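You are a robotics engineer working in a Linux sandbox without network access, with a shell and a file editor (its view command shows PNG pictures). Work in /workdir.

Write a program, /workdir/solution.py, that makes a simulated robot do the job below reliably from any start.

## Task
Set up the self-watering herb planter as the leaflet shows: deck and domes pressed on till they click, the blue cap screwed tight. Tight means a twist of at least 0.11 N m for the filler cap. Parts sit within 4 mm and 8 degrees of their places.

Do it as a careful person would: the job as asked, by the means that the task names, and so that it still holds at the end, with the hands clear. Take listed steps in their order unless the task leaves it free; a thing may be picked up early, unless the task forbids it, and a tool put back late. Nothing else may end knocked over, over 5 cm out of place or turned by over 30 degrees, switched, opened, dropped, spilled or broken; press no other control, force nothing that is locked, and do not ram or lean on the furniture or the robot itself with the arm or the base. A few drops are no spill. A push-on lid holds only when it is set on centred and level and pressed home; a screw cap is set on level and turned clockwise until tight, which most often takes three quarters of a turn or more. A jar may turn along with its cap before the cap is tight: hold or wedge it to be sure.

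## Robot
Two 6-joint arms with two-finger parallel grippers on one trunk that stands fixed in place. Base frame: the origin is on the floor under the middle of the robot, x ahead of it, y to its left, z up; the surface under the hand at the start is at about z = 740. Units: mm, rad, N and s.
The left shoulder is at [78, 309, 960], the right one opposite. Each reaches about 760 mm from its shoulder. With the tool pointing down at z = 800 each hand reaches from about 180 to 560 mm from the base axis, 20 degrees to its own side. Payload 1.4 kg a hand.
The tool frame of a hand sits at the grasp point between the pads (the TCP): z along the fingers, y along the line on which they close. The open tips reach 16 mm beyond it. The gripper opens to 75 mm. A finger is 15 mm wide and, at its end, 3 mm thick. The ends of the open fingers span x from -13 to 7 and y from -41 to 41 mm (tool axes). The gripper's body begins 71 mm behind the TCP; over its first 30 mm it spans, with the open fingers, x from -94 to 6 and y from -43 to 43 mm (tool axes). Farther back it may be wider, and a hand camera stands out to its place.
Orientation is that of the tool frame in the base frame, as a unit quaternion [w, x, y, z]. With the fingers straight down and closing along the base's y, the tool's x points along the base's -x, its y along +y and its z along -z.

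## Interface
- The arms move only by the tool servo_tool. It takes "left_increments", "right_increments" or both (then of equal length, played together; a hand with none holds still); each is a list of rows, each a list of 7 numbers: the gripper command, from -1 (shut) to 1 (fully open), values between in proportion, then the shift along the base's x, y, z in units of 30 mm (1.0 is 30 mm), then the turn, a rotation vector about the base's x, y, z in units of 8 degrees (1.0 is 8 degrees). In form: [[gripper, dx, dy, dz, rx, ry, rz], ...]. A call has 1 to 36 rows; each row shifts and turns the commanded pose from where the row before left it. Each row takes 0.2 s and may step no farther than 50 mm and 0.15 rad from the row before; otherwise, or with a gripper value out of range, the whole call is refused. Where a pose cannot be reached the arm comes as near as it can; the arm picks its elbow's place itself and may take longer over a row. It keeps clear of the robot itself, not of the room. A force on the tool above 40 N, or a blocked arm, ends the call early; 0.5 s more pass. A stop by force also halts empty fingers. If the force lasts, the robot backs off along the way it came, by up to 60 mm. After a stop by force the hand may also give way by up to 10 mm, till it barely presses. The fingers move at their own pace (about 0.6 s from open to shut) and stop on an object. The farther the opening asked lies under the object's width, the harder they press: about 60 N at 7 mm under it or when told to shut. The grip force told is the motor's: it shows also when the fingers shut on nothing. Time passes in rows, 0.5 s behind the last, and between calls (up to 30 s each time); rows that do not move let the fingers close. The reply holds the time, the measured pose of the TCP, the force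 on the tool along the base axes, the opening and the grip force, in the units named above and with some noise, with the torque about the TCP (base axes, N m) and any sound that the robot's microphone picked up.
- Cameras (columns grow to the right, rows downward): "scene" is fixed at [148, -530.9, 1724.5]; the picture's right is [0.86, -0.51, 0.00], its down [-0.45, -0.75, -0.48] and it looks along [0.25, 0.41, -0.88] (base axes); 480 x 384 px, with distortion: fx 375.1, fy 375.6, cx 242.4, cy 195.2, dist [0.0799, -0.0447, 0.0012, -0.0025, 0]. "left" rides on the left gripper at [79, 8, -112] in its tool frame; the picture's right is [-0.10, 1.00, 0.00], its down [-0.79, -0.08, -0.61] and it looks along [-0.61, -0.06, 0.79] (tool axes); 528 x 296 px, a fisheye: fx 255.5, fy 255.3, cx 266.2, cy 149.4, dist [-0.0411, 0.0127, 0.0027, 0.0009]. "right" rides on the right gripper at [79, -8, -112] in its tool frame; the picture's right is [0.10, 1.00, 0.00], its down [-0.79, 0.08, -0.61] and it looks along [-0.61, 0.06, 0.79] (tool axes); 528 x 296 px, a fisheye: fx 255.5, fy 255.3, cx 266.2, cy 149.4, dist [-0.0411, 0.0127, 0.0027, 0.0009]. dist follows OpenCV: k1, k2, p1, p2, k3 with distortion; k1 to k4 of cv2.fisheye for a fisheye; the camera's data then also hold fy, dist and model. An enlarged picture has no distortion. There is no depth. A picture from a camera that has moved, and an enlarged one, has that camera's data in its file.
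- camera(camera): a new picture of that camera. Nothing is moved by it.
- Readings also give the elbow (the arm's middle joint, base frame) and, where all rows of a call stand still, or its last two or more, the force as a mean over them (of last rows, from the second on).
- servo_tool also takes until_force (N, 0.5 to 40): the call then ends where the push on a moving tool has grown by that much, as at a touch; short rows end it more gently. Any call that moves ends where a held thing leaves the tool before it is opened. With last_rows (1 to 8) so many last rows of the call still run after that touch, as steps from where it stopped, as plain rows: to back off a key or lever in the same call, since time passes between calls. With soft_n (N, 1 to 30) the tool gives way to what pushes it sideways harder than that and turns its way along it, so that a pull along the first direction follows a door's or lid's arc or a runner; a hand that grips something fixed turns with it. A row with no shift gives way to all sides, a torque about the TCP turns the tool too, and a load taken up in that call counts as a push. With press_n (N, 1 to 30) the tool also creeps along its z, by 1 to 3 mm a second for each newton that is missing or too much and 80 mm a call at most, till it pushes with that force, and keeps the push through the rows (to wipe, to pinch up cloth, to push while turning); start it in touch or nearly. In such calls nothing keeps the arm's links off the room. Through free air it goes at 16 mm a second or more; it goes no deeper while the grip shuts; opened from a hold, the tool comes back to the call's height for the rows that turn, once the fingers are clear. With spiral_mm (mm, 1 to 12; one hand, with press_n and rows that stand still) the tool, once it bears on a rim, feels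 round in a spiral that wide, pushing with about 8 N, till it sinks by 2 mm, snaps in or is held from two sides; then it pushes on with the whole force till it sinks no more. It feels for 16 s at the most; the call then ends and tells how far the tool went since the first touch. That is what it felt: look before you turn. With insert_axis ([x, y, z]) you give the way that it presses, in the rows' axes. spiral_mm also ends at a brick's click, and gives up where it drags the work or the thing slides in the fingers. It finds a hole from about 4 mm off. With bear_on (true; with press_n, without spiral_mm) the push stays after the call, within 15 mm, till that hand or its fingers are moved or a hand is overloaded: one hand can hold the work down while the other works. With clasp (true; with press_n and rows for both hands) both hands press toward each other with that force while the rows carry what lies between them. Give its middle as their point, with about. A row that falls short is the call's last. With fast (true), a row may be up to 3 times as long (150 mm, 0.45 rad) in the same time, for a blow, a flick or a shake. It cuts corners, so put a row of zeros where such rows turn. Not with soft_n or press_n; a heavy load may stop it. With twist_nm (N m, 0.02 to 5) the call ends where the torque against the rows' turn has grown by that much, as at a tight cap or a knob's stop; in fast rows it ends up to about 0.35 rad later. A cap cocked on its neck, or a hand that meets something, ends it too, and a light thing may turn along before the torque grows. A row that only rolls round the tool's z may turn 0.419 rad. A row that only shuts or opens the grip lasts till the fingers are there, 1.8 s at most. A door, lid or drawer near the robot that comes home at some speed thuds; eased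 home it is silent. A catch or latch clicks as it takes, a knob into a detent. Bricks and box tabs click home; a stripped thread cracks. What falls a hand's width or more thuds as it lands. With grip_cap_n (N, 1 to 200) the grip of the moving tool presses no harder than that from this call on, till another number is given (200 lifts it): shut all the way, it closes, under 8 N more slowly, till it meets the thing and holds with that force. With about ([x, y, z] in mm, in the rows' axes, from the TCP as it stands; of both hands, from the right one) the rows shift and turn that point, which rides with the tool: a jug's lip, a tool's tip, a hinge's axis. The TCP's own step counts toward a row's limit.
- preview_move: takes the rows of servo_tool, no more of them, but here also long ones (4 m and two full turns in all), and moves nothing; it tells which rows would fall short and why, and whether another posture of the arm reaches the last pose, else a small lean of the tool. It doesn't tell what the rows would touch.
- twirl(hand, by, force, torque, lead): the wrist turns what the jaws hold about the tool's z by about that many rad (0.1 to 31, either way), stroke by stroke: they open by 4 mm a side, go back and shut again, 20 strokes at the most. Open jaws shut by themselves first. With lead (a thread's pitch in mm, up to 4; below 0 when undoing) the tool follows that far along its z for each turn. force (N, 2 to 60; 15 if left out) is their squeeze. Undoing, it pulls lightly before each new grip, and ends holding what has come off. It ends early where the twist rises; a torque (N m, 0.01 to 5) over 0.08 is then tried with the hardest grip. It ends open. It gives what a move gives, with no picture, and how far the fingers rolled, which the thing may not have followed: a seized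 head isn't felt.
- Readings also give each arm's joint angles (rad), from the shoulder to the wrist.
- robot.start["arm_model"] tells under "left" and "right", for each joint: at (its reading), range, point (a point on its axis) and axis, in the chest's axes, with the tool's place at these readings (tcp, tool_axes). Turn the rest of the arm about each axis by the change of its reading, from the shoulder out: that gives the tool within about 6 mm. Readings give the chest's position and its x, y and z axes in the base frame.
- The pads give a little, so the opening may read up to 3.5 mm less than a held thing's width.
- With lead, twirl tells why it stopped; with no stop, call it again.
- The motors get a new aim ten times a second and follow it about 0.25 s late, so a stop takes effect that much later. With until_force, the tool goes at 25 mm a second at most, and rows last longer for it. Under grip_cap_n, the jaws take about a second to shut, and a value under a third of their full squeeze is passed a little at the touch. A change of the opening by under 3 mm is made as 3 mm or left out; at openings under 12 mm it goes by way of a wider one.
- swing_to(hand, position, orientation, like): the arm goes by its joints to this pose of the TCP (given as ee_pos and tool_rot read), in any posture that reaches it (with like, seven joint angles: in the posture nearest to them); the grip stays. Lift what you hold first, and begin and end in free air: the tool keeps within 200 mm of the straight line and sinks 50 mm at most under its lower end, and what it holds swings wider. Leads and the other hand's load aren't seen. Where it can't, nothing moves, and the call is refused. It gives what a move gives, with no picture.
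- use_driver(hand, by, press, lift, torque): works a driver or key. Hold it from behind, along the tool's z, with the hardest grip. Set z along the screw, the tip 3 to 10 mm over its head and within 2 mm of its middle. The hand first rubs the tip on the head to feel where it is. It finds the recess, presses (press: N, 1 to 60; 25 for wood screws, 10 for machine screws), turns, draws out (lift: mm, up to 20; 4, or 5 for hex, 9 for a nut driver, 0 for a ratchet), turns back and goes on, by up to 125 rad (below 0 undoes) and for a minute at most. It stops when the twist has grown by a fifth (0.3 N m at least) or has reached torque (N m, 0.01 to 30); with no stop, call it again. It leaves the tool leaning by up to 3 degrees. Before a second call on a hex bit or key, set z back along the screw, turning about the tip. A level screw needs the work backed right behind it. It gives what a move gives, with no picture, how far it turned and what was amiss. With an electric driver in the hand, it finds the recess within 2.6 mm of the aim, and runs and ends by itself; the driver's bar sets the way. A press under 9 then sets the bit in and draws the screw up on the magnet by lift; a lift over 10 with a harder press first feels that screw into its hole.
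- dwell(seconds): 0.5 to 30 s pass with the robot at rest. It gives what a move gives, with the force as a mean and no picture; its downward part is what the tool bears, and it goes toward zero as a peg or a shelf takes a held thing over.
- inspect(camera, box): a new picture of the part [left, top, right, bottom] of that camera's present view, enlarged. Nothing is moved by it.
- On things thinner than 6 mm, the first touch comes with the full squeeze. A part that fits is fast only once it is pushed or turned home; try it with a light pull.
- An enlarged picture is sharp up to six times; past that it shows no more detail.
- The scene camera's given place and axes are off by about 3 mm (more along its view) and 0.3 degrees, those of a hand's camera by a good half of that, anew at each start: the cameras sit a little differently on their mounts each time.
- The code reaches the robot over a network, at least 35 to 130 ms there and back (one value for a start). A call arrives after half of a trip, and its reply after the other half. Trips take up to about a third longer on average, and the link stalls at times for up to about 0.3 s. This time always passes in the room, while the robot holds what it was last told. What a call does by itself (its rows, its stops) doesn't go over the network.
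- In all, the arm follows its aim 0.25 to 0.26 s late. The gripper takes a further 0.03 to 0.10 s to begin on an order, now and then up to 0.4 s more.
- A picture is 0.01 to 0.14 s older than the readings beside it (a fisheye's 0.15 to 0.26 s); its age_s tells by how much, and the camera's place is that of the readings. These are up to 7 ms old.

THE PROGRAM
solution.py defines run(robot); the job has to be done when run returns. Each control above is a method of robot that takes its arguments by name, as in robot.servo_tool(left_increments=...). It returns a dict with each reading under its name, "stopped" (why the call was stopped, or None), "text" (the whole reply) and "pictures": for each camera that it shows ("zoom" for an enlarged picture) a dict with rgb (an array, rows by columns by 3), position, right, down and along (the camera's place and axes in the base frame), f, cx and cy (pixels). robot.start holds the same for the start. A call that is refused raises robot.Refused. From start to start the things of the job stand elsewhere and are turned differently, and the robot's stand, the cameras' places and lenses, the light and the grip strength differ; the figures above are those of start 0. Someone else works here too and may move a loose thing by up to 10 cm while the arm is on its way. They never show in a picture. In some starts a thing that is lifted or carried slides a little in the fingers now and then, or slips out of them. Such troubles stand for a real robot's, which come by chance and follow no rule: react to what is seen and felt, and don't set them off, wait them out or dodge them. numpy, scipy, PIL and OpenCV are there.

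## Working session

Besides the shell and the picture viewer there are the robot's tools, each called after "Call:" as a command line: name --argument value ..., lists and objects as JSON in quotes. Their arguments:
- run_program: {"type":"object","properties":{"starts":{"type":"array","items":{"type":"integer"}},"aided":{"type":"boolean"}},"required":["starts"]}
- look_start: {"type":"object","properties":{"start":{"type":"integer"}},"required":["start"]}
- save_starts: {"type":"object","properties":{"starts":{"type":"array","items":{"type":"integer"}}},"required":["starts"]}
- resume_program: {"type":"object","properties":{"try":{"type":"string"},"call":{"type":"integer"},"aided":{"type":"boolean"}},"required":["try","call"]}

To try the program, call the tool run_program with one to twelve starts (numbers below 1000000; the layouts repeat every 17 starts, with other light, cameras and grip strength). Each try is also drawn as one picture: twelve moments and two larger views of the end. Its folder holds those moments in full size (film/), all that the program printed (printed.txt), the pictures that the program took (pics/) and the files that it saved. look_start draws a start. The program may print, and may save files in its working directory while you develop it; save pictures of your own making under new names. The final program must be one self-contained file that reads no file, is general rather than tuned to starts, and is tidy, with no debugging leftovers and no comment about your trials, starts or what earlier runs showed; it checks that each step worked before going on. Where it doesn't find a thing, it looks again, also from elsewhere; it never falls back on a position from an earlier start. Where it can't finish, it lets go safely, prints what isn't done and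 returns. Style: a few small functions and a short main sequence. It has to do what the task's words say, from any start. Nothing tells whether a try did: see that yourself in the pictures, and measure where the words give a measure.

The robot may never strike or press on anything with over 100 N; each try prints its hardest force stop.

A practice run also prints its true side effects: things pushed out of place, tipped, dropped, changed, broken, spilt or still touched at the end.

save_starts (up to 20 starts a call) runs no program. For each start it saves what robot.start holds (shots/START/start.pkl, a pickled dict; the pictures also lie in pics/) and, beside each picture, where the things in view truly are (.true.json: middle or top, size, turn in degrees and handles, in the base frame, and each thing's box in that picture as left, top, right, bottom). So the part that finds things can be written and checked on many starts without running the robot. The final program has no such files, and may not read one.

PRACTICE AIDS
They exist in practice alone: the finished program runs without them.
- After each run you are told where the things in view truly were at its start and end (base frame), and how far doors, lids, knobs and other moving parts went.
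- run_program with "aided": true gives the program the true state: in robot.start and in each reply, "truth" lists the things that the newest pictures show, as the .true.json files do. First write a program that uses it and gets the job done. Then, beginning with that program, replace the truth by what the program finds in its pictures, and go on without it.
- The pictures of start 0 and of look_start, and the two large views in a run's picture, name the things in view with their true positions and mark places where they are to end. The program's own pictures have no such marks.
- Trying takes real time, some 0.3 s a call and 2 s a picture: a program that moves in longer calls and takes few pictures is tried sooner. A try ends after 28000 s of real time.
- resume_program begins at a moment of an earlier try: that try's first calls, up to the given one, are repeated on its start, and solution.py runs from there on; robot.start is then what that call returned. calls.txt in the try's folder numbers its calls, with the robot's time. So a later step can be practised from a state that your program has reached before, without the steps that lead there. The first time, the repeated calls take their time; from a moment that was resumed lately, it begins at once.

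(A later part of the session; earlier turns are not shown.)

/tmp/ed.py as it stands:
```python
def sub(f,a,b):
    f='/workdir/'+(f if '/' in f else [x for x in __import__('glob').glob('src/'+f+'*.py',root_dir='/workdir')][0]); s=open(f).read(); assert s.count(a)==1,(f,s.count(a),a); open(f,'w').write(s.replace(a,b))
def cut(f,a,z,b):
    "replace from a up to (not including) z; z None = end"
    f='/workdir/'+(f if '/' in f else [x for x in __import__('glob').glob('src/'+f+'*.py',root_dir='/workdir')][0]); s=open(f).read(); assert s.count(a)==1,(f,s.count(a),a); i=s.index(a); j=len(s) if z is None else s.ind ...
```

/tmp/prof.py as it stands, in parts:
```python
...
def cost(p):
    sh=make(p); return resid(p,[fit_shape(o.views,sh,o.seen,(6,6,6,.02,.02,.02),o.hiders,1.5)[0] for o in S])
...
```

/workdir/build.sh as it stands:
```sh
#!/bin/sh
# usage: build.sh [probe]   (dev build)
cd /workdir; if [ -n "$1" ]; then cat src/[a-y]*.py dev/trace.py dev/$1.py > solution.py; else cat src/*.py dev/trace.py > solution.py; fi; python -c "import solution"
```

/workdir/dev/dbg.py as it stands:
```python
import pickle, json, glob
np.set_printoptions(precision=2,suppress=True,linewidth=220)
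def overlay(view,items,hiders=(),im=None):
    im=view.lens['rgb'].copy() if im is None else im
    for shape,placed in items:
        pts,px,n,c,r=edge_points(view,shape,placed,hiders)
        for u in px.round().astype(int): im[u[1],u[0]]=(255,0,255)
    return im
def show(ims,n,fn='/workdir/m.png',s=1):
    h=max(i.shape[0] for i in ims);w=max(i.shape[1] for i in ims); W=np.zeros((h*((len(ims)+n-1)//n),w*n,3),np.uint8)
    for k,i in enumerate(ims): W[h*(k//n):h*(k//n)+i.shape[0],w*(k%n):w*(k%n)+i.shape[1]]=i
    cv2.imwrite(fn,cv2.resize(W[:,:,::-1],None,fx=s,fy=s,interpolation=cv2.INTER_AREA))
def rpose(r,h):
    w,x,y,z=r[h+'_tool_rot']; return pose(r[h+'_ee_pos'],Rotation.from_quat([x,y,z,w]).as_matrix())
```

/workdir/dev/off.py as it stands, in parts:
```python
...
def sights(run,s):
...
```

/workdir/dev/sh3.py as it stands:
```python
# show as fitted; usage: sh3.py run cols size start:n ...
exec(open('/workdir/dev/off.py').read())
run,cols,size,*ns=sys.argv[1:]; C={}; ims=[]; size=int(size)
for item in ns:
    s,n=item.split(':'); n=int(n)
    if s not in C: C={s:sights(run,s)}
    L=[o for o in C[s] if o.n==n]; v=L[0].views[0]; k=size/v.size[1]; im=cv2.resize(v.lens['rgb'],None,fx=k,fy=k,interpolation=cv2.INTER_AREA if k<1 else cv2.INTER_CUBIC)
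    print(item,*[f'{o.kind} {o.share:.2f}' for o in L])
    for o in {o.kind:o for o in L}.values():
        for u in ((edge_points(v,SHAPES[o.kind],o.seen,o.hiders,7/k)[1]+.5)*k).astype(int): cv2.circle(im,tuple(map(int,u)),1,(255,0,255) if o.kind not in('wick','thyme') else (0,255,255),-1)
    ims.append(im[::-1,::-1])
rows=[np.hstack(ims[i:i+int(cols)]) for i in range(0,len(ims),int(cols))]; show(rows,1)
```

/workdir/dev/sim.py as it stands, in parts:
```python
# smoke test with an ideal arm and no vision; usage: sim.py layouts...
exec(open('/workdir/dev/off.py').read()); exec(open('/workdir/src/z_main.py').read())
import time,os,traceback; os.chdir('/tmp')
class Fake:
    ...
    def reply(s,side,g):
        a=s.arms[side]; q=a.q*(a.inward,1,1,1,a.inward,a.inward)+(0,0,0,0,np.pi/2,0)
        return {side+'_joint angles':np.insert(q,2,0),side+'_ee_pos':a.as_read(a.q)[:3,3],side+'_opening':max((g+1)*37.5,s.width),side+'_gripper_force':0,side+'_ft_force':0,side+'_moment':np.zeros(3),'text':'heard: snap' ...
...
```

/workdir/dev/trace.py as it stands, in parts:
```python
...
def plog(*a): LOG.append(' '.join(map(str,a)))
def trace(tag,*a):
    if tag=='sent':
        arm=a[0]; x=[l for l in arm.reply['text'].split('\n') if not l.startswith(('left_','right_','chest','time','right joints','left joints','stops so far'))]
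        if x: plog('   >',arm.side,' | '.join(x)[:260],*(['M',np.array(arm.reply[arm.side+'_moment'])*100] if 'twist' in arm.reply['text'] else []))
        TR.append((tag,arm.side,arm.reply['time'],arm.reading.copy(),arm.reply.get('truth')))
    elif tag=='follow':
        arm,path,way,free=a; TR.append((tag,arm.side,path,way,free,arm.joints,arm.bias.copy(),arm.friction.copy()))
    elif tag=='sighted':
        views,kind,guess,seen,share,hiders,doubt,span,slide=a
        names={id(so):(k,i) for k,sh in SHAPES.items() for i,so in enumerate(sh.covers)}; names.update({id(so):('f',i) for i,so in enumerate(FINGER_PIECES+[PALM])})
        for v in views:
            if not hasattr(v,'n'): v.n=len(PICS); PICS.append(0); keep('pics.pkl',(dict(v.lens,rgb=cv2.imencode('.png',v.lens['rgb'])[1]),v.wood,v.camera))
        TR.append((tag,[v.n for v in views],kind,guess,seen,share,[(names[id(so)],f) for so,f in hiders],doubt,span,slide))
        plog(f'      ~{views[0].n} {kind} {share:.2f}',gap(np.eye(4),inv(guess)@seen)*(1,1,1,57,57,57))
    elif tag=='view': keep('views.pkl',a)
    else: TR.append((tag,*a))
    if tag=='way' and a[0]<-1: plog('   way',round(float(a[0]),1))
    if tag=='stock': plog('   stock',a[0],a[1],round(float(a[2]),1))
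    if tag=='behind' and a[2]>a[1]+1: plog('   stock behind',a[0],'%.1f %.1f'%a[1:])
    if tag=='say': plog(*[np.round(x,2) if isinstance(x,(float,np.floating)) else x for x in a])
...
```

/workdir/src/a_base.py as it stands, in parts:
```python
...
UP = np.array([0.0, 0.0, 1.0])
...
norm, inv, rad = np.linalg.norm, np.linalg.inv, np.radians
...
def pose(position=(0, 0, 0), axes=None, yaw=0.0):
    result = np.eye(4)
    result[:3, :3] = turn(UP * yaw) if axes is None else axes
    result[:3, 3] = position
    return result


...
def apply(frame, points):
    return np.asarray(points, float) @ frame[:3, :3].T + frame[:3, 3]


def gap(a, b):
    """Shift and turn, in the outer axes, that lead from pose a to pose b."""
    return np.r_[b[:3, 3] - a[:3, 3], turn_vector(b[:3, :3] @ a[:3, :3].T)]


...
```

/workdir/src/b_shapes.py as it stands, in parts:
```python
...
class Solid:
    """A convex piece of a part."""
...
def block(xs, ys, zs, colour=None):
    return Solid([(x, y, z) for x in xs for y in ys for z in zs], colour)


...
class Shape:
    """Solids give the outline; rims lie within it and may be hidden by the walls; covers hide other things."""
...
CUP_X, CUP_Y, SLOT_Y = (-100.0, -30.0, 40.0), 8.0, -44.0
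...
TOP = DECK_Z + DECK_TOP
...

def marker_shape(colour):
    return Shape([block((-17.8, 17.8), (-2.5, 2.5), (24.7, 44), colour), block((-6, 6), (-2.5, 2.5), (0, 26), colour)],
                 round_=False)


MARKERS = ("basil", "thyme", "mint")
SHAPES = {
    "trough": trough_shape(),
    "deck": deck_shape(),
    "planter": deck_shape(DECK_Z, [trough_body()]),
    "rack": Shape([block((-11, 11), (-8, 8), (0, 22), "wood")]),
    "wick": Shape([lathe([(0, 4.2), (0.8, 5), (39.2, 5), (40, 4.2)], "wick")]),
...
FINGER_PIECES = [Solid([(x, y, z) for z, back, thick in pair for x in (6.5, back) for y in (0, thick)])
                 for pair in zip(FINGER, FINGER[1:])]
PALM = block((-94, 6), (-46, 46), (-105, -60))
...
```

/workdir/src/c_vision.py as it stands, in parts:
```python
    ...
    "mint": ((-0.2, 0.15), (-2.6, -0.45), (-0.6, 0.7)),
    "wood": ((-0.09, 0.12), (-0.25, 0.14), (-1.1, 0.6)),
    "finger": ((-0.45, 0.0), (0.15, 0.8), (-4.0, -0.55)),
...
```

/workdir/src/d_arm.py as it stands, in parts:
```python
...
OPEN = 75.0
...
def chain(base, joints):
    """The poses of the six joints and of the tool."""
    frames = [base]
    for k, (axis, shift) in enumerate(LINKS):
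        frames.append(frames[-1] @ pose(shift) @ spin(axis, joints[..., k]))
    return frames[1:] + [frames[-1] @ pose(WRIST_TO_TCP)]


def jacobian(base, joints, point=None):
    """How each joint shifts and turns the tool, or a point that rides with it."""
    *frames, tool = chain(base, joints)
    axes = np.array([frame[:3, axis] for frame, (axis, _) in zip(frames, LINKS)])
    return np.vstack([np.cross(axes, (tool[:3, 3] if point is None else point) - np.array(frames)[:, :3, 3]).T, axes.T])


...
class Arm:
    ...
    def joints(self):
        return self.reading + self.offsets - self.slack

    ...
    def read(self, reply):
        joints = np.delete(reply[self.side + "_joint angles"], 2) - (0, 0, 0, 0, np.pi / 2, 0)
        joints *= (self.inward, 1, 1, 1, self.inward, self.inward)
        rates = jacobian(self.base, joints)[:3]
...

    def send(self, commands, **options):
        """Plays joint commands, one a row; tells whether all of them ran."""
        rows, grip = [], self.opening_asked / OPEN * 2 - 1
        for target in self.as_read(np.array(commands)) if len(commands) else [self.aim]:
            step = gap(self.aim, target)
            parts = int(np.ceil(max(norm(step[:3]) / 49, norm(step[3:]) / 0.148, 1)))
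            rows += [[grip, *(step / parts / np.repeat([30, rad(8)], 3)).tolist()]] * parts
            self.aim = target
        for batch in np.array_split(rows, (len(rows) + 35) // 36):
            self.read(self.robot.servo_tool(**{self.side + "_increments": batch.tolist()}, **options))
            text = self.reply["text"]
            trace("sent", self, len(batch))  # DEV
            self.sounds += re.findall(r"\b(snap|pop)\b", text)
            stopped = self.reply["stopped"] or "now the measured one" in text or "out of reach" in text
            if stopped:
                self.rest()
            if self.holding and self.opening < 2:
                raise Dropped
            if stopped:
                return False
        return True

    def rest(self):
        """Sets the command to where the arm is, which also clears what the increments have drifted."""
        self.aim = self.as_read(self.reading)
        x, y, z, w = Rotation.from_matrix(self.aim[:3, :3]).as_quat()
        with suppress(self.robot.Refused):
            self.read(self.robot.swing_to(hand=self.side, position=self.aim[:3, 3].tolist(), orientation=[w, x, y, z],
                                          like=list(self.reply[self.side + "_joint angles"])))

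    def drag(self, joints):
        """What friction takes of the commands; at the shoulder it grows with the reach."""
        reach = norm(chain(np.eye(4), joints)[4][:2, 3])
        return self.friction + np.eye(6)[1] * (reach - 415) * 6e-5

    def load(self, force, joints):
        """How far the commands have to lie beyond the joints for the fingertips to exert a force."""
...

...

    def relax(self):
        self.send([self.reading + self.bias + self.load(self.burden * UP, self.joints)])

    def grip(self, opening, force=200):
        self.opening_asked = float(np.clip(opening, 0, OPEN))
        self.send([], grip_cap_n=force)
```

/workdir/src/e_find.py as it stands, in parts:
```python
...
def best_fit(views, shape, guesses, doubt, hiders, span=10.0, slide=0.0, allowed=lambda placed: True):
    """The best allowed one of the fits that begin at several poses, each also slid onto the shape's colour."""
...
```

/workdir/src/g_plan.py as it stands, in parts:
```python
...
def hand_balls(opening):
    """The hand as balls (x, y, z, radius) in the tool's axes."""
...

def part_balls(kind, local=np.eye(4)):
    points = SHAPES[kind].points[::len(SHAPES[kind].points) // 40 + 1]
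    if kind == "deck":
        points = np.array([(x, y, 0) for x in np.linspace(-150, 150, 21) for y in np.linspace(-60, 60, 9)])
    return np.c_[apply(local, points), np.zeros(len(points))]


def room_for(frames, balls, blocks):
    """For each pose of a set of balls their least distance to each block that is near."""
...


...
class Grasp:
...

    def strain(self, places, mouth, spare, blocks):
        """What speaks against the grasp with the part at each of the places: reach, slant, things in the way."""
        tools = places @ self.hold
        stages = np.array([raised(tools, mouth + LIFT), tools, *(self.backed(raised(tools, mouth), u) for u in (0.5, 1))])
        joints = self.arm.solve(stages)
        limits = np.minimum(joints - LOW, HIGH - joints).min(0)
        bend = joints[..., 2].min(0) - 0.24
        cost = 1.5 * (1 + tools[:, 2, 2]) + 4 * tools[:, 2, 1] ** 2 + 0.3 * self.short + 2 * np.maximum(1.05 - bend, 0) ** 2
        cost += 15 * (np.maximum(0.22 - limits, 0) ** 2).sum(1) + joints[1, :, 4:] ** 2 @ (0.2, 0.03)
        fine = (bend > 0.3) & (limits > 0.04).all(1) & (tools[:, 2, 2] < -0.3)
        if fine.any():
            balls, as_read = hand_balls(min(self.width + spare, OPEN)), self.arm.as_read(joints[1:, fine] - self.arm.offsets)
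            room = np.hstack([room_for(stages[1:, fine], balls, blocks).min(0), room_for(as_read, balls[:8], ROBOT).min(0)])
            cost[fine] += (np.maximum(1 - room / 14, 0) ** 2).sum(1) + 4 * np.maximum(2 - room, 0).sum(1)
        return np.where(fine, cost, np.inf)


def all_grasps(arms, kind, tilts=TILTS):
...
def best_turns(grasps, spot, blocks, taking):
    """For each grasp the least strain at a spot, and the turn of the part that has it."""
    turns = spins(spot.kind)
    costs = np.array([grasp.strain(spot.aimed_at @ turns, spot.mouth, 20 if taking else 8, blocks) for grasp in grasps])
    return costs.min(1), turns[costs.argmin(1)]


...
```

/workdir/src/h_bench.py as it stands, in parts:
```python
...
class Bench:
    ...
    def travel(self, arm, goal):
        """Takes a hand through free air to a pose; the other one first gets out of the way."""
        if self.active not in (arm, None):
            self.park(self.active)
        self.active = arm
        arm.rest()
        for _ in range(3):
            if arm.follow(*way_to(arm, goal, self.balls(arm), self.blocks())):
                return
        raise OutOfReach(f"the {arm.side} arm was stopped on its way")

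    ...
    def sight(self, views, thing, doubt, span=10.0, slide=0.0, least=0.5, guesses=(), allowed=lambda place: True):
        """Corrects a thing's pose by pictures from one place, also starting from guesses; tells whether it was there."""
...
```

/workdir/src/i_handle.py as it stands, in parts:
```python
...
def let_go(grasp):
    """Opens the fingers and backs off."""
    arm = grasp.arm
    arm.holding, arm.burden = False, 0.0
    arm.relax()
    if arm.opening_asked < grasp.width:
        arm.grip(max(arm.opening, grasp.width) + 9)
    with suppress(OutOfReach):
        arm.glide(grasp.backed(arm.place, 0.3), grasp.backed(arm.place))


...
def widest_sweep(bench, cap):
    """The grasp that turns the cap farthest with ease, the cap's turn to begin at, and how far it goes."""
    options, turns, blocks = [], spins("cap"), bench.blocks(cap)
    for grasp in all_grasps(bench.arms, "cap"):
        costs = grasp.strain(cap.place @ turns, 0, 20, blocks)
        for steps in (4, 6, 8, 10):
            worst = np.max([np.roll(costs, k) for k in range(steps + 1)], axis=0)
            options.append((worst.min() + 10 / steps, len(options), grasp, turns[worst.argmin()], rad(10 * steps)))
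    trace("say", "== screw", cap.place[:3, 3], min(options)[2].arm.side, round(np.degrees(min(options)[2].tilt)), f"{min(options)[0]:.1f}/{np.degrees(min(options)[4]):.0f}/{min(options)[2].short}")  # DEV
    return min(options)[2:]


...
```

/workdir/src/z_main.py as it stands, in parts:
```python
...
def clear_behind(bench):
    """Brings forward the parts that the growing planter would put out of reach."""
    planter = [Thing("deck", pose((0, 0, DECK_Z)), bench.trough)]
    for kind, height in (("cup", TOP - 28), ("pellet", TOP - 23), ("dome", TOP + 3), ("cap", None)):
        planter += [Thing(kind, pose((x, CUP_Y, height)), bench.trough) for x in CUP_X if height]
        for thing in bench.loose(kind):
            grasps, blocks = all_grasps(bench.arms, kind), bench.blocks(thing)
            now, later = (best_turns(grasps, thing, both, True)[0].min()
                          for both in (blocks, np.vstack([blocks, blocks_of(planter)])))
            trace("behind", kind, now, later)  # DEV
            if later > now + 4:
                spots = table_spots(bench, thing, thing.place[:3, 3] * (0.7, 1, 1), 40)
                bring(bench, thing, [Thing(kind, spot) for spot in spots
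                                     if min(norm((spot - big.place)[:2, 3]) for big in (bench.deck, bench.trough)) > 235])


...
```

```bash
cd /workdir && cat > /tmp/e1.py <<'E'
exec(open('/tmp/ed.py').read())
cut('b','def marker_shape(colour):','MARKERS = (','''def marker_shape(colour):
    blade = [(x * (6 - inset), y * (2.5 - inset), z) for z, inset in ((0, 1.3), (1.3, 0), (26, 0)) for x in (-1, 1) for y in (-1, 1)]
    head = block((-17.8, 17.8), (-2.5, 2.5), (24.7, 44), "yellowish" if colour == "mint" else colour)
    return Shape([head, Solid(blade, colour)], round_=False)


''')
sub('c','''    "wood": ((''','''    "yellowish": ((-0.2, 0.15), (-2.6, -0.15), (-1.2, 0.7)),
    "wood": ((''')
E
python /tmp/e1.py; sed -n 76,120p src/b_shapes.py; python dev/lg.py 018 72 markers cap | cut -c1-100 | head -3; python dev/sh3.py 018 3 380 72:197 72:199 72:201 72:204 72:207 72:210 72:212 72:240 72:242
```

```text
class Shape:
    """Solids give the outline; rims lie within it and may be hidden by the walls; covers hide other things."""

    def __init__(self, solids, rims=(), walls=(), covers=None, round_=True):
        self.solids, self.rims, self.walls, self.round = list(solids), list(rims), list(walls), round_
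        self.covers = covers or self.solids
        self.points = np.vstack([solid.points for solid in self.solids])
        self.height = self.points[:, 2].max()
        self.radius = norm(self.points[:, :2], axis=1).max()


CUP_X, CUP_Y, SLOT_Y = (-100.0, -30.0, 40.0), 8.0, -44.0
FLOAT_XY, NECK_XY, FIN_XY = (110.0, -28.0), (110.0, 22.0), (5.0, 50.0)
FLOOR, RIM, DECK_TOP = 6.0, 65.0, 12.0
DECK_Z = RIM - 7.0
TOP = DECK_Z + DECK_TOP


def trough_body():
    return slab([(0, 5.9), (0.8, 3), (3, 0.8), (6, 0), (RIM - 1.5, 0), (RIM - 0.4, 0.4), (RIM, 1.5)], "trough")


def trough_shape():
    sockets = [(x, CUP_Y, FLOOR + 14, 5.25, 9.5) for x in CUP_X] + [(*FLOAT_XY, FLOOR + 22, 9.6, 14)]
    rims = [rim(circle(x, y, z - 1.5, inner, 24), "trough") for x, y, z, inner, _ in sockets]
    rims += [rim(circle(x, y, z, outer, 32), "trough", False) for x, y, z, _, outer in sockets]
    rims += [rim(oblong(0, 0, RIM - 0.5, 147.4, 57.4, 16), "trough", half=1)]
    walls = [block((-150, 150), (s * 57, s * 60), (0, RIM - 1)) for s in (-1, 1)]
    walls += [block((s * 147, s * 150), (-60, 60), (0, RIM - 1)) for s in (-1, 1)]
    covers = walls + [lathe([(0, outer), (z, outer)], None, x, y) for x, y, z, _, outer in sockets]
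    return Shape([trough_body()], rims, walls, covers, round_=False)


def deck_shape(z=0.0, more=()):
    top = z + DECK_TOP
    fin = Solid([(FIN_XY[0] + x * (35 - a), FIN_XY[1] + y * (4 - b), top + h) for x in (-1, 1) for y in (-1, 1)
                 for h, a, b in ((0, 0, 1), (0, 1, 0), (21, 0, 1), (21, 1, 0), (22, 1, 1))], "deck")
    fittings = [fin, lathe([(top, 13), (top + 12, 13)], "deck", *NECK_XY)]
    fittings += [block((x - 10.4, x + 10.4), (SLOT_Y - 6.9, SLOT_Y + 6.9), (top, top + 14), "deck") for x in CUP_X]
    rims = [rim(oblong(x, SLOT_Y, top + 12.7, 6.4, 2.9), "deck") for x in CUP_X]
    rims += [rim(circle(*NECK_XY, top + 12, 8.9, 24), "deck")]
    rims += [rim(circle(x, CUP_Y, top - 1.5 + 1.3 * half, 20.5, 40), "deck", half=half) for x in CUP_X for half in (1, -1)]
    return Shape([slab([(top - 3, 0), (top, 0)], "deck"), *fittings, *more], rims, [fin], round_=False)



mint@508,-252,748 R47 w36 >572,69,811 c3.83 a(1,1,2) g35.0 h#182(1,0,2,0,-1,0) O(4,-2,17,2) I(0,-1,1
thyme@508,-168,748 R35 w36 >564,-1,809 c3.22 a(0,-3,3) a(3,-1,2) g35.0 h#198(-1,1,2,0,0,0) O(4,-3,17
72:197 thyme 0.86
72:199 thyme 0.99
72:201 thyme 1.00
72:204 planter 0.95
72:207 thyme 0.96
72:210 planter 0.92
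72:212 planter 0.56
72:240 thyme 0.94
72:242 thyme 0.95
```

View /workdir/m.png

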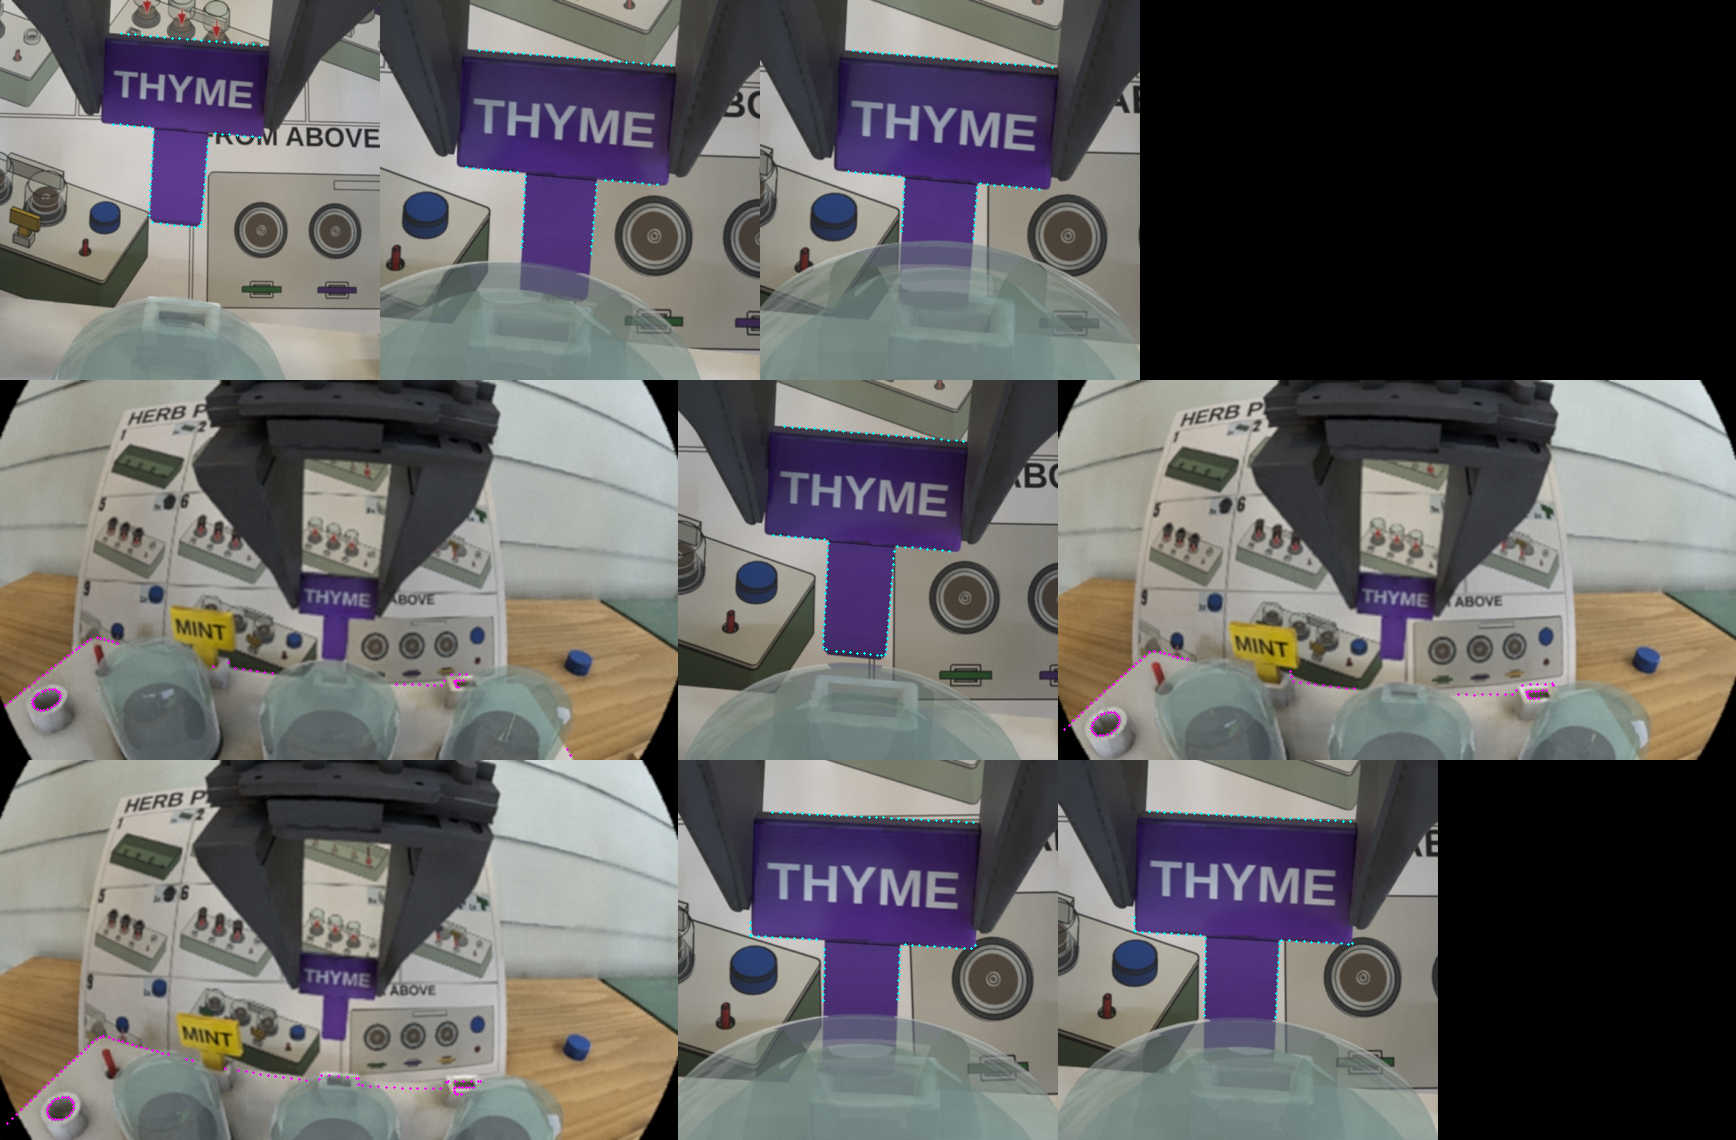

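```bash
cd /workdir && cat > /tmp/t.py <<'E'
exec(open('/workdir/dev/off.py').read())
np.set_printoptions(precision=0,sign=' ')
domes=[Solid(SHAPES['dome'].points+(x,CUP_Y,TOP+3),'dome') for x in CUP_X]
P=SHAPES['planter']; F=Shape(P.solids+domes,P.rims,P.walls+domes,round_=False)
s=int(sys.argv[1]); L=sights('018',s); on=False; W=None
for o in L:
    if o.kind in MARKERS: on=True; mk=o
    if o.kind=='cap': break
    if on and o.kind=='planter':
        V=o.views; c=V[0].camera; h=[((FINGER_PIECES+[PALM] if k=='f' else SHAPES[k].covers)[i],f) for (k,i),f in o.h if k!='dome']
        if W is None or o.slide: W=c@o.guess
        p,sh,_=best_fit(V,F,[inv(c)@W],o.doubt,h,o.span,o.slide); W=c@p
        slot=(CUP_X[MARKERS.index(mk.kind)],SLOT_Y,TOP)
        print(o.n,mk.kind[:2],'%.2f %.2f'%(o.share,sh),apply(c@o.seen,slot),apply(W,slot),'*' if o.slide else '',end=' | ' if o.n%2 else '\n')
E
OMP_NUM_THREADS=1 python /tmp/t.py 72 | head -70
```

```text
182 mi 0.94 0.85 [ 572.   68.  811.] [ 572.   68.  811.] *
182 mi 0.89 0.83 [ 572.   68.  811.] [ 572.   68.  811.] 
184 mi 0.95 0.82 [ 568.   70.  810.] [ 568.   70.  811.] 
186 mi 0.98 0.82 [ 569.   70.  810.] [ 568.   69.  810.] 
188 mi 0.89 0.81 [ 570.   68.  810.] [ 570.   67.  811.] 
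190 mi 0.85 0.75 [ 571.   67.  812.] [ 571.   66.  811.] 
191 mi 0.96 0.89 [ 570.   69.  809.] [ 570.   69.  809.]  | 198 th 0.88 0.82 [564.  -2. 811.] [565.  -2. 810.] *
198 th 0.84 0.79 [564.  -2. 811.] [565.  -2. 811.] 
200 th 0.91 0.83 [ 562.    1.  811.] [ 562.    1.  811.] 
202 th 0.91 0.84 [563.  -2. 811.] [564.  -2. 811.] 
204 th 0.95 0.86 [563.  -0. 811.] [563.  -0. 811.] 
206 th 0.95 0.86 [ 563.    0.  811.] [563.  -0. 811.] 
208 th 0.93 0.84 [563.  -1. 811.] [563.  -1. 811.] 
210 th 0.92 0.86 [ 563.    1.  811.] [563.  -0. 811.] 
212 th 0.56 0.70 [ 564.    0.  811.] [566.  -1. 812.] 
214 th 0.67 0.80 [ 562.    1.  813.] [ 566.    0.  815.] 
216 th 0.87 0.51 [564.  -3. 811.] [565.  -3. 812.] 
218 th 0.92 0.83 [563.  -1. 811.] [564.  -1. 811.] 
220 th 0.89 0.86 [ 563.    0.  811.] [ 564.    0.  811.] *
220 th 0.84 0.80 [ 564.    0.  811.] [ 564.    0.  811.] 
222 th 0.81 0.86 [564.  -0. 811.] [564.  -0. 811.] 
224 th 0.96 0.89 [565.  -2. 811.] [564.  -2. 811.] 
226 th 0.94 0.84 [564.  -1. 811.] [564.  -1. 811.] 
228 th 0.89 0.88 [564.  -0. 810.] [563.  -0. 811.] 
229 th 0.90 0.85 [565.  -1. 811.] [565.  -1. 811.]  | 231 th 0.90 0.86 [565.  -2. 811.] [565.  -2. 811.] * | 237 th 0.92 0.82 [ 566.    1.  813.] [ 566.    0.  812.] * | 237 th 0.71 0.65 [ 566.    1.  812.] [ 566.    0.  812.]  | 239 th 0.95 0.85 [563.  -0. 811.] [564.  -0. 811.]  | 241 th 0.95 0.88 [ 562.    1.  811.] [ 562.    1.  811.]  | 243 th 0.93 0.87 [564.  -1. 811.] [564.  -1. 811.]  | 245 th 0.92 0.82 [563.  -0. 811.] [563.  -0. 811.]  | 247 th 0.92 0.85 [563.  -2. 811.] [564.  -2. 811.]  | 249 th 0.94 0.87 [ 562.    1.  811.] [ 562.    1.  811.]  | 251 th 0.93 0.85 [565.  -2. 811.] [565.  -3. 811.]  | 253 th 0.93 0.84 [ 563.    0.  811.] [563.  -0. 811.]  | 255 th 0.92 0.87 [564.  -2. 811.] [564.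  -2. 811.]  | 257 th 0.93 0.87 [ 563.    0.  811.] [563.  -0. 811.]  | 259 th 0.91 0.87 [564.  -1. 810.] [564.  -1. 810.] * | 259 th 0.82 0.79 [564.  -1. 810.] [564.  -1. 810.]  | 261 th 0.94 0.85 [ 563.    1.  811.] [ 563.    1.  811.]  | 263 th 0.82 0.89 [563.  -1. 811.] [564.  -1. 811.]  | 264 th 0.87 0.86 [566.  -2. 811.] [567.  -2. 811.] 
266 th 0.92 0.85 [564.  -2. 811.] [565.  -2. 811.] *
271 th 0.96 0.80 [566.  -1. 811.] [566.  -1. 811.] * | 271 th 0.87 0.76 [566.  -1. 811.] [566.  -1. 811.]  | 273 th 0.86 0.82 [ 563.    2.  811.] [ 562.    1.  812.]  | 275 th 0.89 0.78 [561.  -0. 811.] [563.  -0. 812.]  | 276 th 0.97 0.90 [565.  -0. 812.] [565.  -1. 812.] 
283 ba 0.90 0.91 [560. -71. 811.] [560. -71. 811.] * | 283 ba 0.90 0.83 [560. -70. 812.] [561. -71. 811.]  | 285 ba 0.95 0.89 [557. -70. 812.] [558. -70. 811.]  | 287 ba 0.81 0.85 [558. -71. 812.] [559. -71. 811.]  | 288 ba 0.85 0.83 [559. -71. 811.] [560. -71. 810.] 
```

```bash
cd /workdir && cat > dev/tr.py <<'E'
# arm trace between two picture numbers; usage: tr.py run start n0 n1
import sys,pickle,numpy as np
sys.path.insert(0,'/workdir'); import solution as S
np.set_printoptions(precision=0,suppress=True,linewidth=220,sign=' ')
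run,s,n0,n1=sys.argv[1:]; T=pickle.load(open(f'/workdir/runs/{run}_start{s}/trace.pkl','rb')); n=0
for e in T:
    if e[0]=='sighted': n=e[1][0]
    if not int(n0)<=n<=int(n1): continue
    if e[0]=='sent':
        base=S.pose((60,300 if e[1]=='left' else -300,960)); t=e[2]; print(f'  sent {t:.0f}',S.chain(base,e[3])[-1][:3,3],e[3]*1e3)
    if e[0]=='follow': print('     way',e[3],'miss',(e[2][-1]-e[5])*1e3,'xyz',S.jacobian(base,e[5])[:3]@(e[5]-e[2][-1]))
    if e[0]=='say': print(*e[1:])
    if e[0]=='sighted' and e[2]!='planter': print('   ~',n,e[2],round(e[5],2),S.gap(np.eye(4),S.inv(e[3])@e[4])*(1,1,1,57,57,57))
E
python dev/tr.py 018 72 202 212
```

```text
  seen [  3.   4.  14.] 0.818243805130688
  sent 1172 [ 556.    5.  881.] [ 609.  996.  803.  830.  368.  691.]
     way [ 0. -1.  1. -1.  1.  1.] miss [-1. -1. 10.  5.  1. -1.] xyz [ 2.  3.  3.]
   ~ 203 thyme 0.99 [ 0. -0.  0.  0. -0. -0.]
  over [  3.   2.  23.] 0.9565239203862983
  sent 1174 [ 552.    6.  879.] [ 609.  996.  803.  843.  351.  693.]
     way [ 0.  0.  0.  1. -1.  1.] miss [ 1. -0. -0.  6.  2.  1.] xyz [ 1.  1.  0.]
  sent 1176 [ 551.    4.  881.] [ 608.  996.  793.  865.  351.  693.]
     way [ 0.  0.  0.  1.  0.  0.] miss [  1.   0.  10. -16.   1.   1.] xyz [-1. -1.  2.]
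  sent 1179 [ 553.    6.  870.] [  609.  1024.   785.   850.   351.   691.]
     way [ 0.  1.  0. -1.  0.  0.] miss [-1.  9.  8.  3. -1.  2.] xyz [ 3.  2.  8.]
  in [-1.  1. 12.] 0.9473658474211075
  sent 1184 [ 555.    3.  870.] [ 605.  982.  874.  775.  360.  688.]
  sent 1188 [ 555.    8.  874.] [ 613.  988.  848.  784.  363.  688.]
     way [-1.  1.  1. -1. -1. -1.] miss [  0.   6.  31. -10.   1.   6.] xyz [  5.   3.  13.]
  rub [  3.   4.  17.] 1.4417502961308537
  sent 1190 [ 560.   11.  885.] [ 613.  988.  817.  792.  363.  688.]
   ~ 205 thyme 0.96 [-0.  1.  0.  3.  0.  0.]
  seen [  9.   8.  28.] 5.275122867723306
  sent 1193 [ 557.    6.  881.] [  600.  1112.   563.  1006.   335.   702.]
     way [-1. -1.  1. -1. -1.  1.] miss [  2. -18.  45. -21.   1.  -3.] xyz [ 3.  1.  3.]
   ~ 207 thyme 0.96 [-0. -0.  0.  0.  0. -0.]
  over [  2.   3.  23.] 0.8946072177703897
  sent 1195 [ 561.    7.  898.] [  600.  1113.   501.  1040.   345.   696.]
     way [ 0.  0.  0.  1.  1. -1.] miss [ -0.  -1.  62. -26.  -4.   1.] xyz [  5.   3.  17.]
  sent 1199 [ 564.    9.  871.] [  602.  1201.   429.  1053.   349.   696.]
     way [ 0.  1.  0. -1.  0.  0.] miss [ -1. -21.  72. -25.  -5.   0.] xyz [ 5.  3.  9.]
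  in [  9.   6.  13.] 1.1693069211127902
  sent 1204 [ 556.    2.  866.] [  591.  1078.   684.   924.   316.   691.]
  sent 1209 [ 562.    7.  871.] [  596.  1114.   602.   951.   330.   691.]
     way [-1.  1.  1. -1. -1. -1.] miss [  1. -10.  44.  -7.  -2.   4.] xyz [ 6.  3.  8.]
  rub [  7.   4.  14.] 1.5078970158230638
  sent 1210 [ 567.   10.  883.] [  595.  1114.   564.   958.   330.   691.]
   ~ 209 thyme 0.94 [ 0. -0. -0. -0.  0.  0.]
  seen [ 14.   7.  26.] 3.033570718509347
  sent 1213 [ 561.    9.  898.] [  603.  1098.   534.  1014.   342.   698.]
     way [ 1. -1.  1. -1.  1.  1.] miss [  4.  10.  46. -11.  -3.   0.] xyz [  7.   2.  20.]
   ~ 211 thyme 0.96 [ 0.  0. -0. -0. -0. -0.]
  over [  8.   5.  40.] 1.9666791578891805
  sent 1215 [ 556.    7.  902.] [  601.  1096.   514.  1055.   333.   709.]
     way [ 0.  0.  0.  1. -1.  1.] miss [  2.   1.  20. -12.   2.  -0.] xyz [ 1. -0.  6.]
  sent 1220 [ 559.    9.  872.] [  603.  1180.   461.  1056.   335.   709.]
     way [ 0.  1.  0. -1.  0.  0.] miss [ -2. -12.  53. -12.  -3.  -0.] xyz [ 5.  4.  9.]
  in [  4.   2.  14.] 0.904221011253813
  sent 1224 [560.  -1. 871.] [  584.  1052.   724.   890.   324.   709.]
  sent 1229 [ 556.    4.  870.] [  596.  1061.   705.   908.   331.   714.]
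     way [-1.  1.  1. -1. -1. -1.] miss [  0.  -0.  24. -13.   2.   4.] xyz [ 2.  1.  7.]
  rub [  1.   0.  13.] 0.5381714314561294
  sent 1230 [ 560.    6.  878.] [  595.  1060.   681.   911.   331.   712.]
```

```bash
cd /workdir && cat > /tmp/e1.py <<'E'
exec(open('/tmp/ed.py').read())
cut('d','    def rest(self):','    def drag(self','''    def relax(self):
        """Sets the command outright to where the arm is, which also clears what its increments have drifted."""
        aim = self.as_read(self.reading + self.bias + self.load(self.burden * UP, self.joints))
        x, y, z, w = Rotation.from_matrix(aim[:3, :3]).as_quat()
        with suppress(self.robot.Refused):
            self.read(self.robot.swing_to(hand=self.side, position=aim[:3, 3].tolist(), orientation=[w, x, y, z],
                                          like=list(self.reply[self.side + "_joint angles"])))
            self.aim = aim
        trace("relax", self, self.aim is aim)  # DEV

''')
cut('d','''    def relax(self):
        self.send([self.reading''','    def grip(self','')
sub('d','''            if stopped:
                self.rest()
''','''            if stopped:
                self.aim = self.as_read(self.reading)
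                self.relax()
''')
sub('h','        arm.rest()\n','        arm.relax()\n')
sub('i','    arm.rest()\n','')
sub('g','''    def strain(self, places, mouth, spare, blocks):
        """What speaks against the grasp with the part at each of the places: reach, slant, things in the way."""
''','''    def strain(self, places, mouth, taking, blocks):
        """What speaks against the grasp with the part at each of the places: reach, slant, things in the way or in sight."""
''')
sub('g','''            balls, as_read = hand_balls(min(self.width + spare, OPEN)), self.arm.as_read(joints[1:, fine] - self.arm.offsets)
''','''            balls = hand_balls(min(self.width + (20 if taking else 8), OPEN))
            as_read = self.arm.as_read(joints[1:, fine] - self.arm.offsets)
''')
sub('g','''.sum(1) + 4 * np.maximum(2 - room, 0).sum(1)
''','''.sum(1) + 4 * np.maximum(2 - room, 0).sum(1)
            if taking:
                cost[fine] += np.clip(-0.5 * room_for(stages[1, fine], SIGHT_LINE, blocks).min(1), 0, 5)
''')
sub('g','spot.mouth, 20 if taking else 8, blocks)','spot.mouth, taking, blocks)')
sub('g','''def part_balls(''','''SIGHT_LINE = np.linspace((55, 0, -72, 6), (20, 0, -12, 6), 8)


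def part_balls(''')
sub('i','grasp.strain(cap.place @ turns, 0, 20, blocks)','grasp.strain(cap.place @ turns, 0, True, blocks)')
sub('dev/trace.py',"    elif tag=='follow':","    elif tag=='relax':\n        if not a[1]: plog('   > swing refused')\n        elif a[0].reply['stopped']: plog('   > swing',a[0].reply['stopped'])\n    elif tag=='follow':")
sub('z','if later > now + 4:','if later > now + 3:')
E
python /tmp/e1.py; ./build.sh; cat /tmp/simall.sh; grep -n "swing_to" -A8 dev/sim.py | head -30
```

```text
cd /workdir; export OMP_NUM_THREADS=1; nproc >/dev/null; echo "$@" | tr ' ' '\n' | xargs -P $(nproc) -I{} python dev/sim.py {} 2>&1 | sed 's/  */ /g' | grep -v -e 'TROUBLE set_cap' | sort -n
```

```bash
cd /workdir && cat dev/sim.py
```

```text
# smoke test with an ideal arm and no vision; usage: sim.py layouts...
exec(open('/workdir/dev/off.py').read()); exec(open('/workdir/src/z_main.py').read())
import time,os,traceback; os.chdir('/tmp')
class Fake:
    class Refused(Exception): pass
    def __init__(s): s.start=FR.start; s.t=0; s.arms={}; s.calls=0
    def servo_tool(s,**k):
        side='left' if 'left_increments' in k else 'right'; a=s.arms[side]; rows=k[side+'_increments']; s.t+=.2*len(rows)+.6; s.calls+=1
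        assert 1<=len(rows)<=36 and np.isfinite(rows).all()
        for r in rows:
            a.T=pose(a.T[:3,3]+np.array(r[1:4])*30,turn(np.array(r[4:])*rad(8))@a.T[:3,:3]); c=solve_joints(a.base,a.T)
            if np.isnan(c).any() or (c<LOW-.1).any() or (c>HIGH+.1).any(): plog('   !! command out of reach',c)
            else: a.q=np.clip(a.q,c-FRICTION,c+FRICTION)
        return s.reply(side,rows[-1][0])
    def reply(s,side,g):
        a=s.arms[side]; q=a.q*(a.inward,1,1,1,a.inward,a.inward)+(0,0,0,0,np.pi/2,0)
        return {side+'_joint angles':np.insert(q,2,0),side+'_ee_pos':a.as_read(a.q)[:3,3],side+'_opening':max((g+1)*37.5,s.width),side+'_gripper_force':0,side+'_ft_force':0,side+'_moment':np.zeros(3),'text':'heard: snap' if s.click else '','stopped':None,'time':s.t}
_take,_bear=close_on,Arm.bear
def close_on(b,t,g,f): R.width=g.width-1; return _take(b,t,g,f)
def bear(a,f): 
    q=a.q; R.click=True; x=_bear(a,f); R.click=False; a.q=q; a.T=a.aim=a.as_read(q); a.reading=q; return x
Arm.bear=bear
class V: pass
_stroke=stroke
def stroke(c,g,s): _stroke(c,g,s); c.local[2,3]=max(c.local[2,3]-2,TOP); return s
_let=let_go
def let_go(g): R.width=0; _let(g)
def keep(*a): pass
_slip=slip_in
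def slip_in(*a): _slip(*a); return True
def look(b,arm,at=None): v=V(); v.camera=arm.camera; R.pics+=1; return v
Bench.look=look; Bench.sight=lambda *a,**k:True
def survey(b):
    for a in b.arms: b.park(a)
    T=[Thing(k,p) for k,p in truth(S)]; X=pickle.load(open('/workdir/dev/extra.pkl','rb')).get(S%17,[]) if os.path.exists('/workdir/dev/extra.pkl') else []
    for k,p in X+[('dome',(330,520)),('dome',(560,470)),('dome',(430,620)),('cap',(620,-300)),('wick',(400,-400)),('cup',(300,400)),('pellet',(450,450))]:
        if sum(t.kind==k for t in T)<COUNTS.get(k,0) and all(norm(t.place[:2,3]-p)>25 for t in T): T.append(Thing(k,pose((*p,TABLE))))
    d={t.kind:t for t in T}; b.trough,b.deck=d['trough'],d['deck']; b.deck_home=b.deck.place
    for m in MARKERS: d[m].mouth=14.; T.append(Thing('rack',pose(-8*UP),d[m]))
    b.things+=T+[Thing('holder',pose((366,b.deck.place[1,3]-275,TABLE),yaw=np.pi/2))]; b.table=(GRID[...,0]>245)&(GRID[...,1]>-500)&(GRID[...,1]<700)
    if 'tweak' in globals(): tweak(b)
STEPS[list(STEPS)[0]]=survey
for S in map(int,sys.argv[1:]):
    R=Fake(); R.width=0; R.click=False; R.pics=0; LOG.clear(); TR.clear(); t0=time.time()
    _init=Arm.__init__
    def init(a,r,side,so): _init(a,r,side,so); a.T=a.aim; a.q=a.reading; R.arms[side]=a
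    Arm.__init__=init
    try: run(R)
    except Exception: traceback.print_exc()
    Arm.__init__=_init
    o=''
    for l in LOG:
        if l.startswith('=='):
            m=re.match(r'== (\w+) .*(left|right) (-?\d+) (\S+)(?: to .* (\S+))?',l); c=float((m[5] or m[4]).split('/')[0]); o+=' '+m[4]*(m[1]=='screw'); o+=f' {m[1][:2]}{m[2][0].upper()}{m[3]}'+(f'({c:.1f})' if c>3 else '')
        if l.startswith(('   way','   !!','REACH','   stock')): o+=' '+l.strip().replace('stock ','')[:24]
    print(S,o,'| t',round(R.t),'calls',R.calls,'pics',R.pics,'cpu',round(time.time()-t0),flush=True)
```

```bash
cd /workdir && python - <<'E'
exec(open('/tmp/ed.py').read())
sub('dev/sim.py',"    def reply(s,side,g):","""    def swing_to(s,hand,position,orientation,like):
        a=s.arms[hand]; a.T=pose(position,Rotation.from_quat(np.roll(orientation,-1)).as_matrix()); s.t+=.8; s.calls+=1; return s.reply(hand,a.opening_asked/37.5-1)
    def reply(s,side,g):""")
E
time sh /tmp/simall.sh 0 1 2 3 4 5 6 7 8 9 10 11 12 13 14 15 16
```

```text
 File "/workdir/dev/sim.py", line 50, in <module>
 File "/workdir/dev/sim.py", line 50, in <module>
 File "/workdir/src/f_parts.py", line 42, in evidence
 File "/workdir/src/f_parts.py", line 42, in evidence
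 File "/workdir/src/h_bench.py", line 165, in find
 File "/workdir/src/h_bench.py", line 165, in find
 File "/workdir/src/h_bench.py", line 190, in discover
 File "/workdir/src/h_bench.py", line 190, in discover
 File "<string>", line 10, in fit
 File "<string>", line 10, in fit
 File "<string>", line 110, in run
 File "<string>", line 110, in run
 File "<string>", line 67, in guarded
 File "<string>", line 67, in guarded
 File "<string>", line 83, in set_cap
 File "<string>", line 83, in set_cap
 ^^^^^^^^^
 ^^^^^^^^^
 if self.discover_oblong(view, thing) if thing.kind in OBLONGS else self.discover(arm, view, thing):
 if self.discover_oblong(view, thing) if thing.kind in OBLONGS else self.discover(arm, view, thing):
 middles, mask, wood = at_height(GRID, floor + (low + high) / 2), view.mask(kind), view.mask("wood")
 middles, mask, wood = at_height(GRID, floor + (low + high) / 2), view.mask(kind), view.mask("wood")
 score = evidence(view, kind, FLAT_BULK if kind in MARKERS else BULK[kind], floors)
 score = evidence(view, kind, FLAT_BULK if kind in MARKERS else BULK[kind], floors)
 try: run(R)
 try: run(R)
 ~~~^^^
 ~~~^^^
 ~~~~~~~~~~~~~^^^^^^^^^^^^^^^^^^
 ~~~~~~~~~~~~~^^^^^^^^^^^^^^^^^^
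0 wiR35(3.3) wiL28 wiR35 wiR28 flR28 deL0 deL20 prL28 cuL28 cuL28 cuL35 peL28 peL35 peL35 doL28 prL28 doL28 prL28 doL35 prR28 baR35(3.1) baL28 thR47(3.0) miR35 caR28 1.8/80/False scR35 | t 894 calls 404 pics 227 cpu 24
AttributeError: 'V' object has no attribute 'mask'
AttributeError: 'V' object has no attribute 'mask'
Traceback (most recent call last):
Traceback (most recent call last):
1 wiR10 wiL20 wiR57(5.8) wiL20 wiR28 flR20 deL10 prL20 cuL28 cuL28 cuL35 peL28 peL28 peL35 doL20 prL20 doL28 prL28 doL35 prR28 baR28 baL28 thR41 miR28 caR28 2.1/80/False scR35 | t 899 calls 403 pics 229 cpu 28
2 wiR35 wiR10 wiL20 wiL35 flL28 deL0 deL20 prL20 cuL28 cuL41 cuL20 peL35 peL28 peL41 doL28 prL28 doL-15(3.1) way -3.1 doL28 prL20 doL28 prL20 miR47(14.1) miL35(6.6) thL47(3.5) baR47 caR28(4.5) caL20 1.7/100/True scL20 | t 963 calls 426 pics 238 cpu 48
3 wiR28 wiR28 wiL28 flR0 flL28 deL0(5.2) deL-15(4.2) way -8.5 deL10 prL20 cuL35 cuL35 cuL28 peL28 peL35 peL57(4.9) peL28 doL28 prR28 doL35 prR20 doL28 prL20 miR47(3.1) thR41 baR28 caR47(3.4) 1.7/100/False scL28 | t 951 calls 416 pics 226 cpu 41
4 wiR20 wiL28 wiR35 flL35 deL0(27.5) way -3.2 deL10(26.4) prL20 cuR35 cuL28 cuL20 peL35 peL47 peL-15 doL35 prR20 doL28 prL28 doL28 prL20 miR47(3.5) thR35 baR35 caR47(3.4) 1.7/100/False scL28 | t 883 calls 379 pics 209 cpu 37
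5 wiL35 wiR35 wiR41(3.8) flR20 deL0 deL28 prR35 cuL35 cuL41 way -2.3 cuL41 peL47 peL41 peL35 doL47 prR35 doL41 prL35 doL35 prL35 baR28(3.3) baL35 thR35 miR28 caR28 2.3/80/False scR47 | t 889 calls 400 pics 220 cpu 29
6 wiL28 wiR0 wiL28 wiR35 flR28 deL0 deL20 prL28 cuL28 cuL28 cuL35 peL35 peL28 peL28 doL35 prL35 doL28 prL28 doL35 prL28 baR35(3.1) baL28 thR47 miR35 caR28 2.4/60/False scR47 | t 893 calls 411 pics 229 cpu 30
7 wiL28 wiR35 wiR28 flR20 deL20 prL28 cuL35 cuL35 cuL35 peL35 peL35 peL35 way -1.2 doL35 prL28 doL35 prL35 doL41 prR28 baR41(3.6) baL28 thR47 miR41 caR28 1.9/80/False scR35 | t 836 calls 374 pics 215 cpu 19
8 wiR35 wiR47(3.9) wiR28 wiR20 flR20 deL0 deR20 prR20 cuL28 cuL35 cuL41 peL28 peR35 peL47 doL41 prL28 doL35 prR28 doL0 doR28 prR28 baR35 thR28 miR20 caR28 2.4/60/False scR35 | t 901 calls 410 pics 223 cpu 33
9 wiR35 wiR28 wiR20 flR10 deR0 deR20 prR20 cuL28 cuL52(3.7) cuL41 peL41 peL35 peL35 doL47 prR20 doL35 prR28 doL28 prL28 baR35 thR28 miR20 caR28 2.1/80/False scR35 | t 831 calls 376 pics 209 cpu 15
10 wiR28 wiL20 wiR35 wiR28 flR20 behind pellet 3.4 37.9 peL41(5.1) behind pellet 3.2 6.6 peL28(4.4) deL10 deL20 prL20 cuL20 cuL28 cuL28 peL20 peL28 peL28 doL28 prL20 doL28 prL20 doL35 prL28 baR28 baL28 thR35 miR28 caR28 2.2/80/False scR41 | t 954 calls 431 pics 239 cpu 39
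11 wiR28(4.9) wiL20 wiL20 wiR28 flR20 deL10 prL20 cuL20 cuL52(3.3) cuL28 peL28 peL20 peL28 doL28 prL20 doL28 prL20 doL35 prL28 baR28 baL28 thR41 miR28 | t 710 calls 327 pics 194 cpu 21
12 wiL35 wiR35 wiR28 flR20 deL10 prL20 cuL35 cuL20 cuL28 peL28 peL20 peL20 doL28 prL20 doL20 prL20 doL20 prL20 baR35 baL20 thR35 miR35 caR35 2.0/80/False scR35 | t 822 calls 371 pics 215 cpu 17
13 wiR28(3.4) wiL20 wiR35 wiR35 flR20 deL10 prL20 cuL20 cuL28 cuL28 peL28 peL28 peL47 doL20 prL20 doL28 prL20 doL35 prR28 baR47 thR35 miR28 caR28 2.0/80/False scR35 | t 824 calls 370 pics 211 cpu 26
14 wiR35 wiR28 wiR28 flR20 deR20 prR20 cuL28 cuL41 cuL47 peL28 peL47 peL41 doL28 prL28 doL47 prR28 doL35 prR28 baR28 thR28 miR20 caR28 2.8/60/False scR47 | t 801 calls 363 pics 208 cpu 15
15 wiR28 wiR35 wiR20 flR10 behind pellet 3.0 6.9 peR41(4.7) deR10 prR20 cuL28 cuL35 cuL41 peL35 peL28 peR20 doL35 prR20 doL28 prL28 doL0 doR20 prR20 baR28 thR20 miR20 caR28 2.0/80/True scR20 | t 846 calls 383 pics 216 cpu 29
16 wiR35 wiR35 wiR28 flR20 deL20 prR28 cuL28 cuL35 cuL41 peL28 peR35 peL52(4.1) doL28 prL28 doL41 prR28 doL35 prL35 baR41 thR28 miR20 | t 672 calls 303 pics 176 cpu 17
real	8m2.507s
user	5m41.021s
sys	2m20.237s
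```

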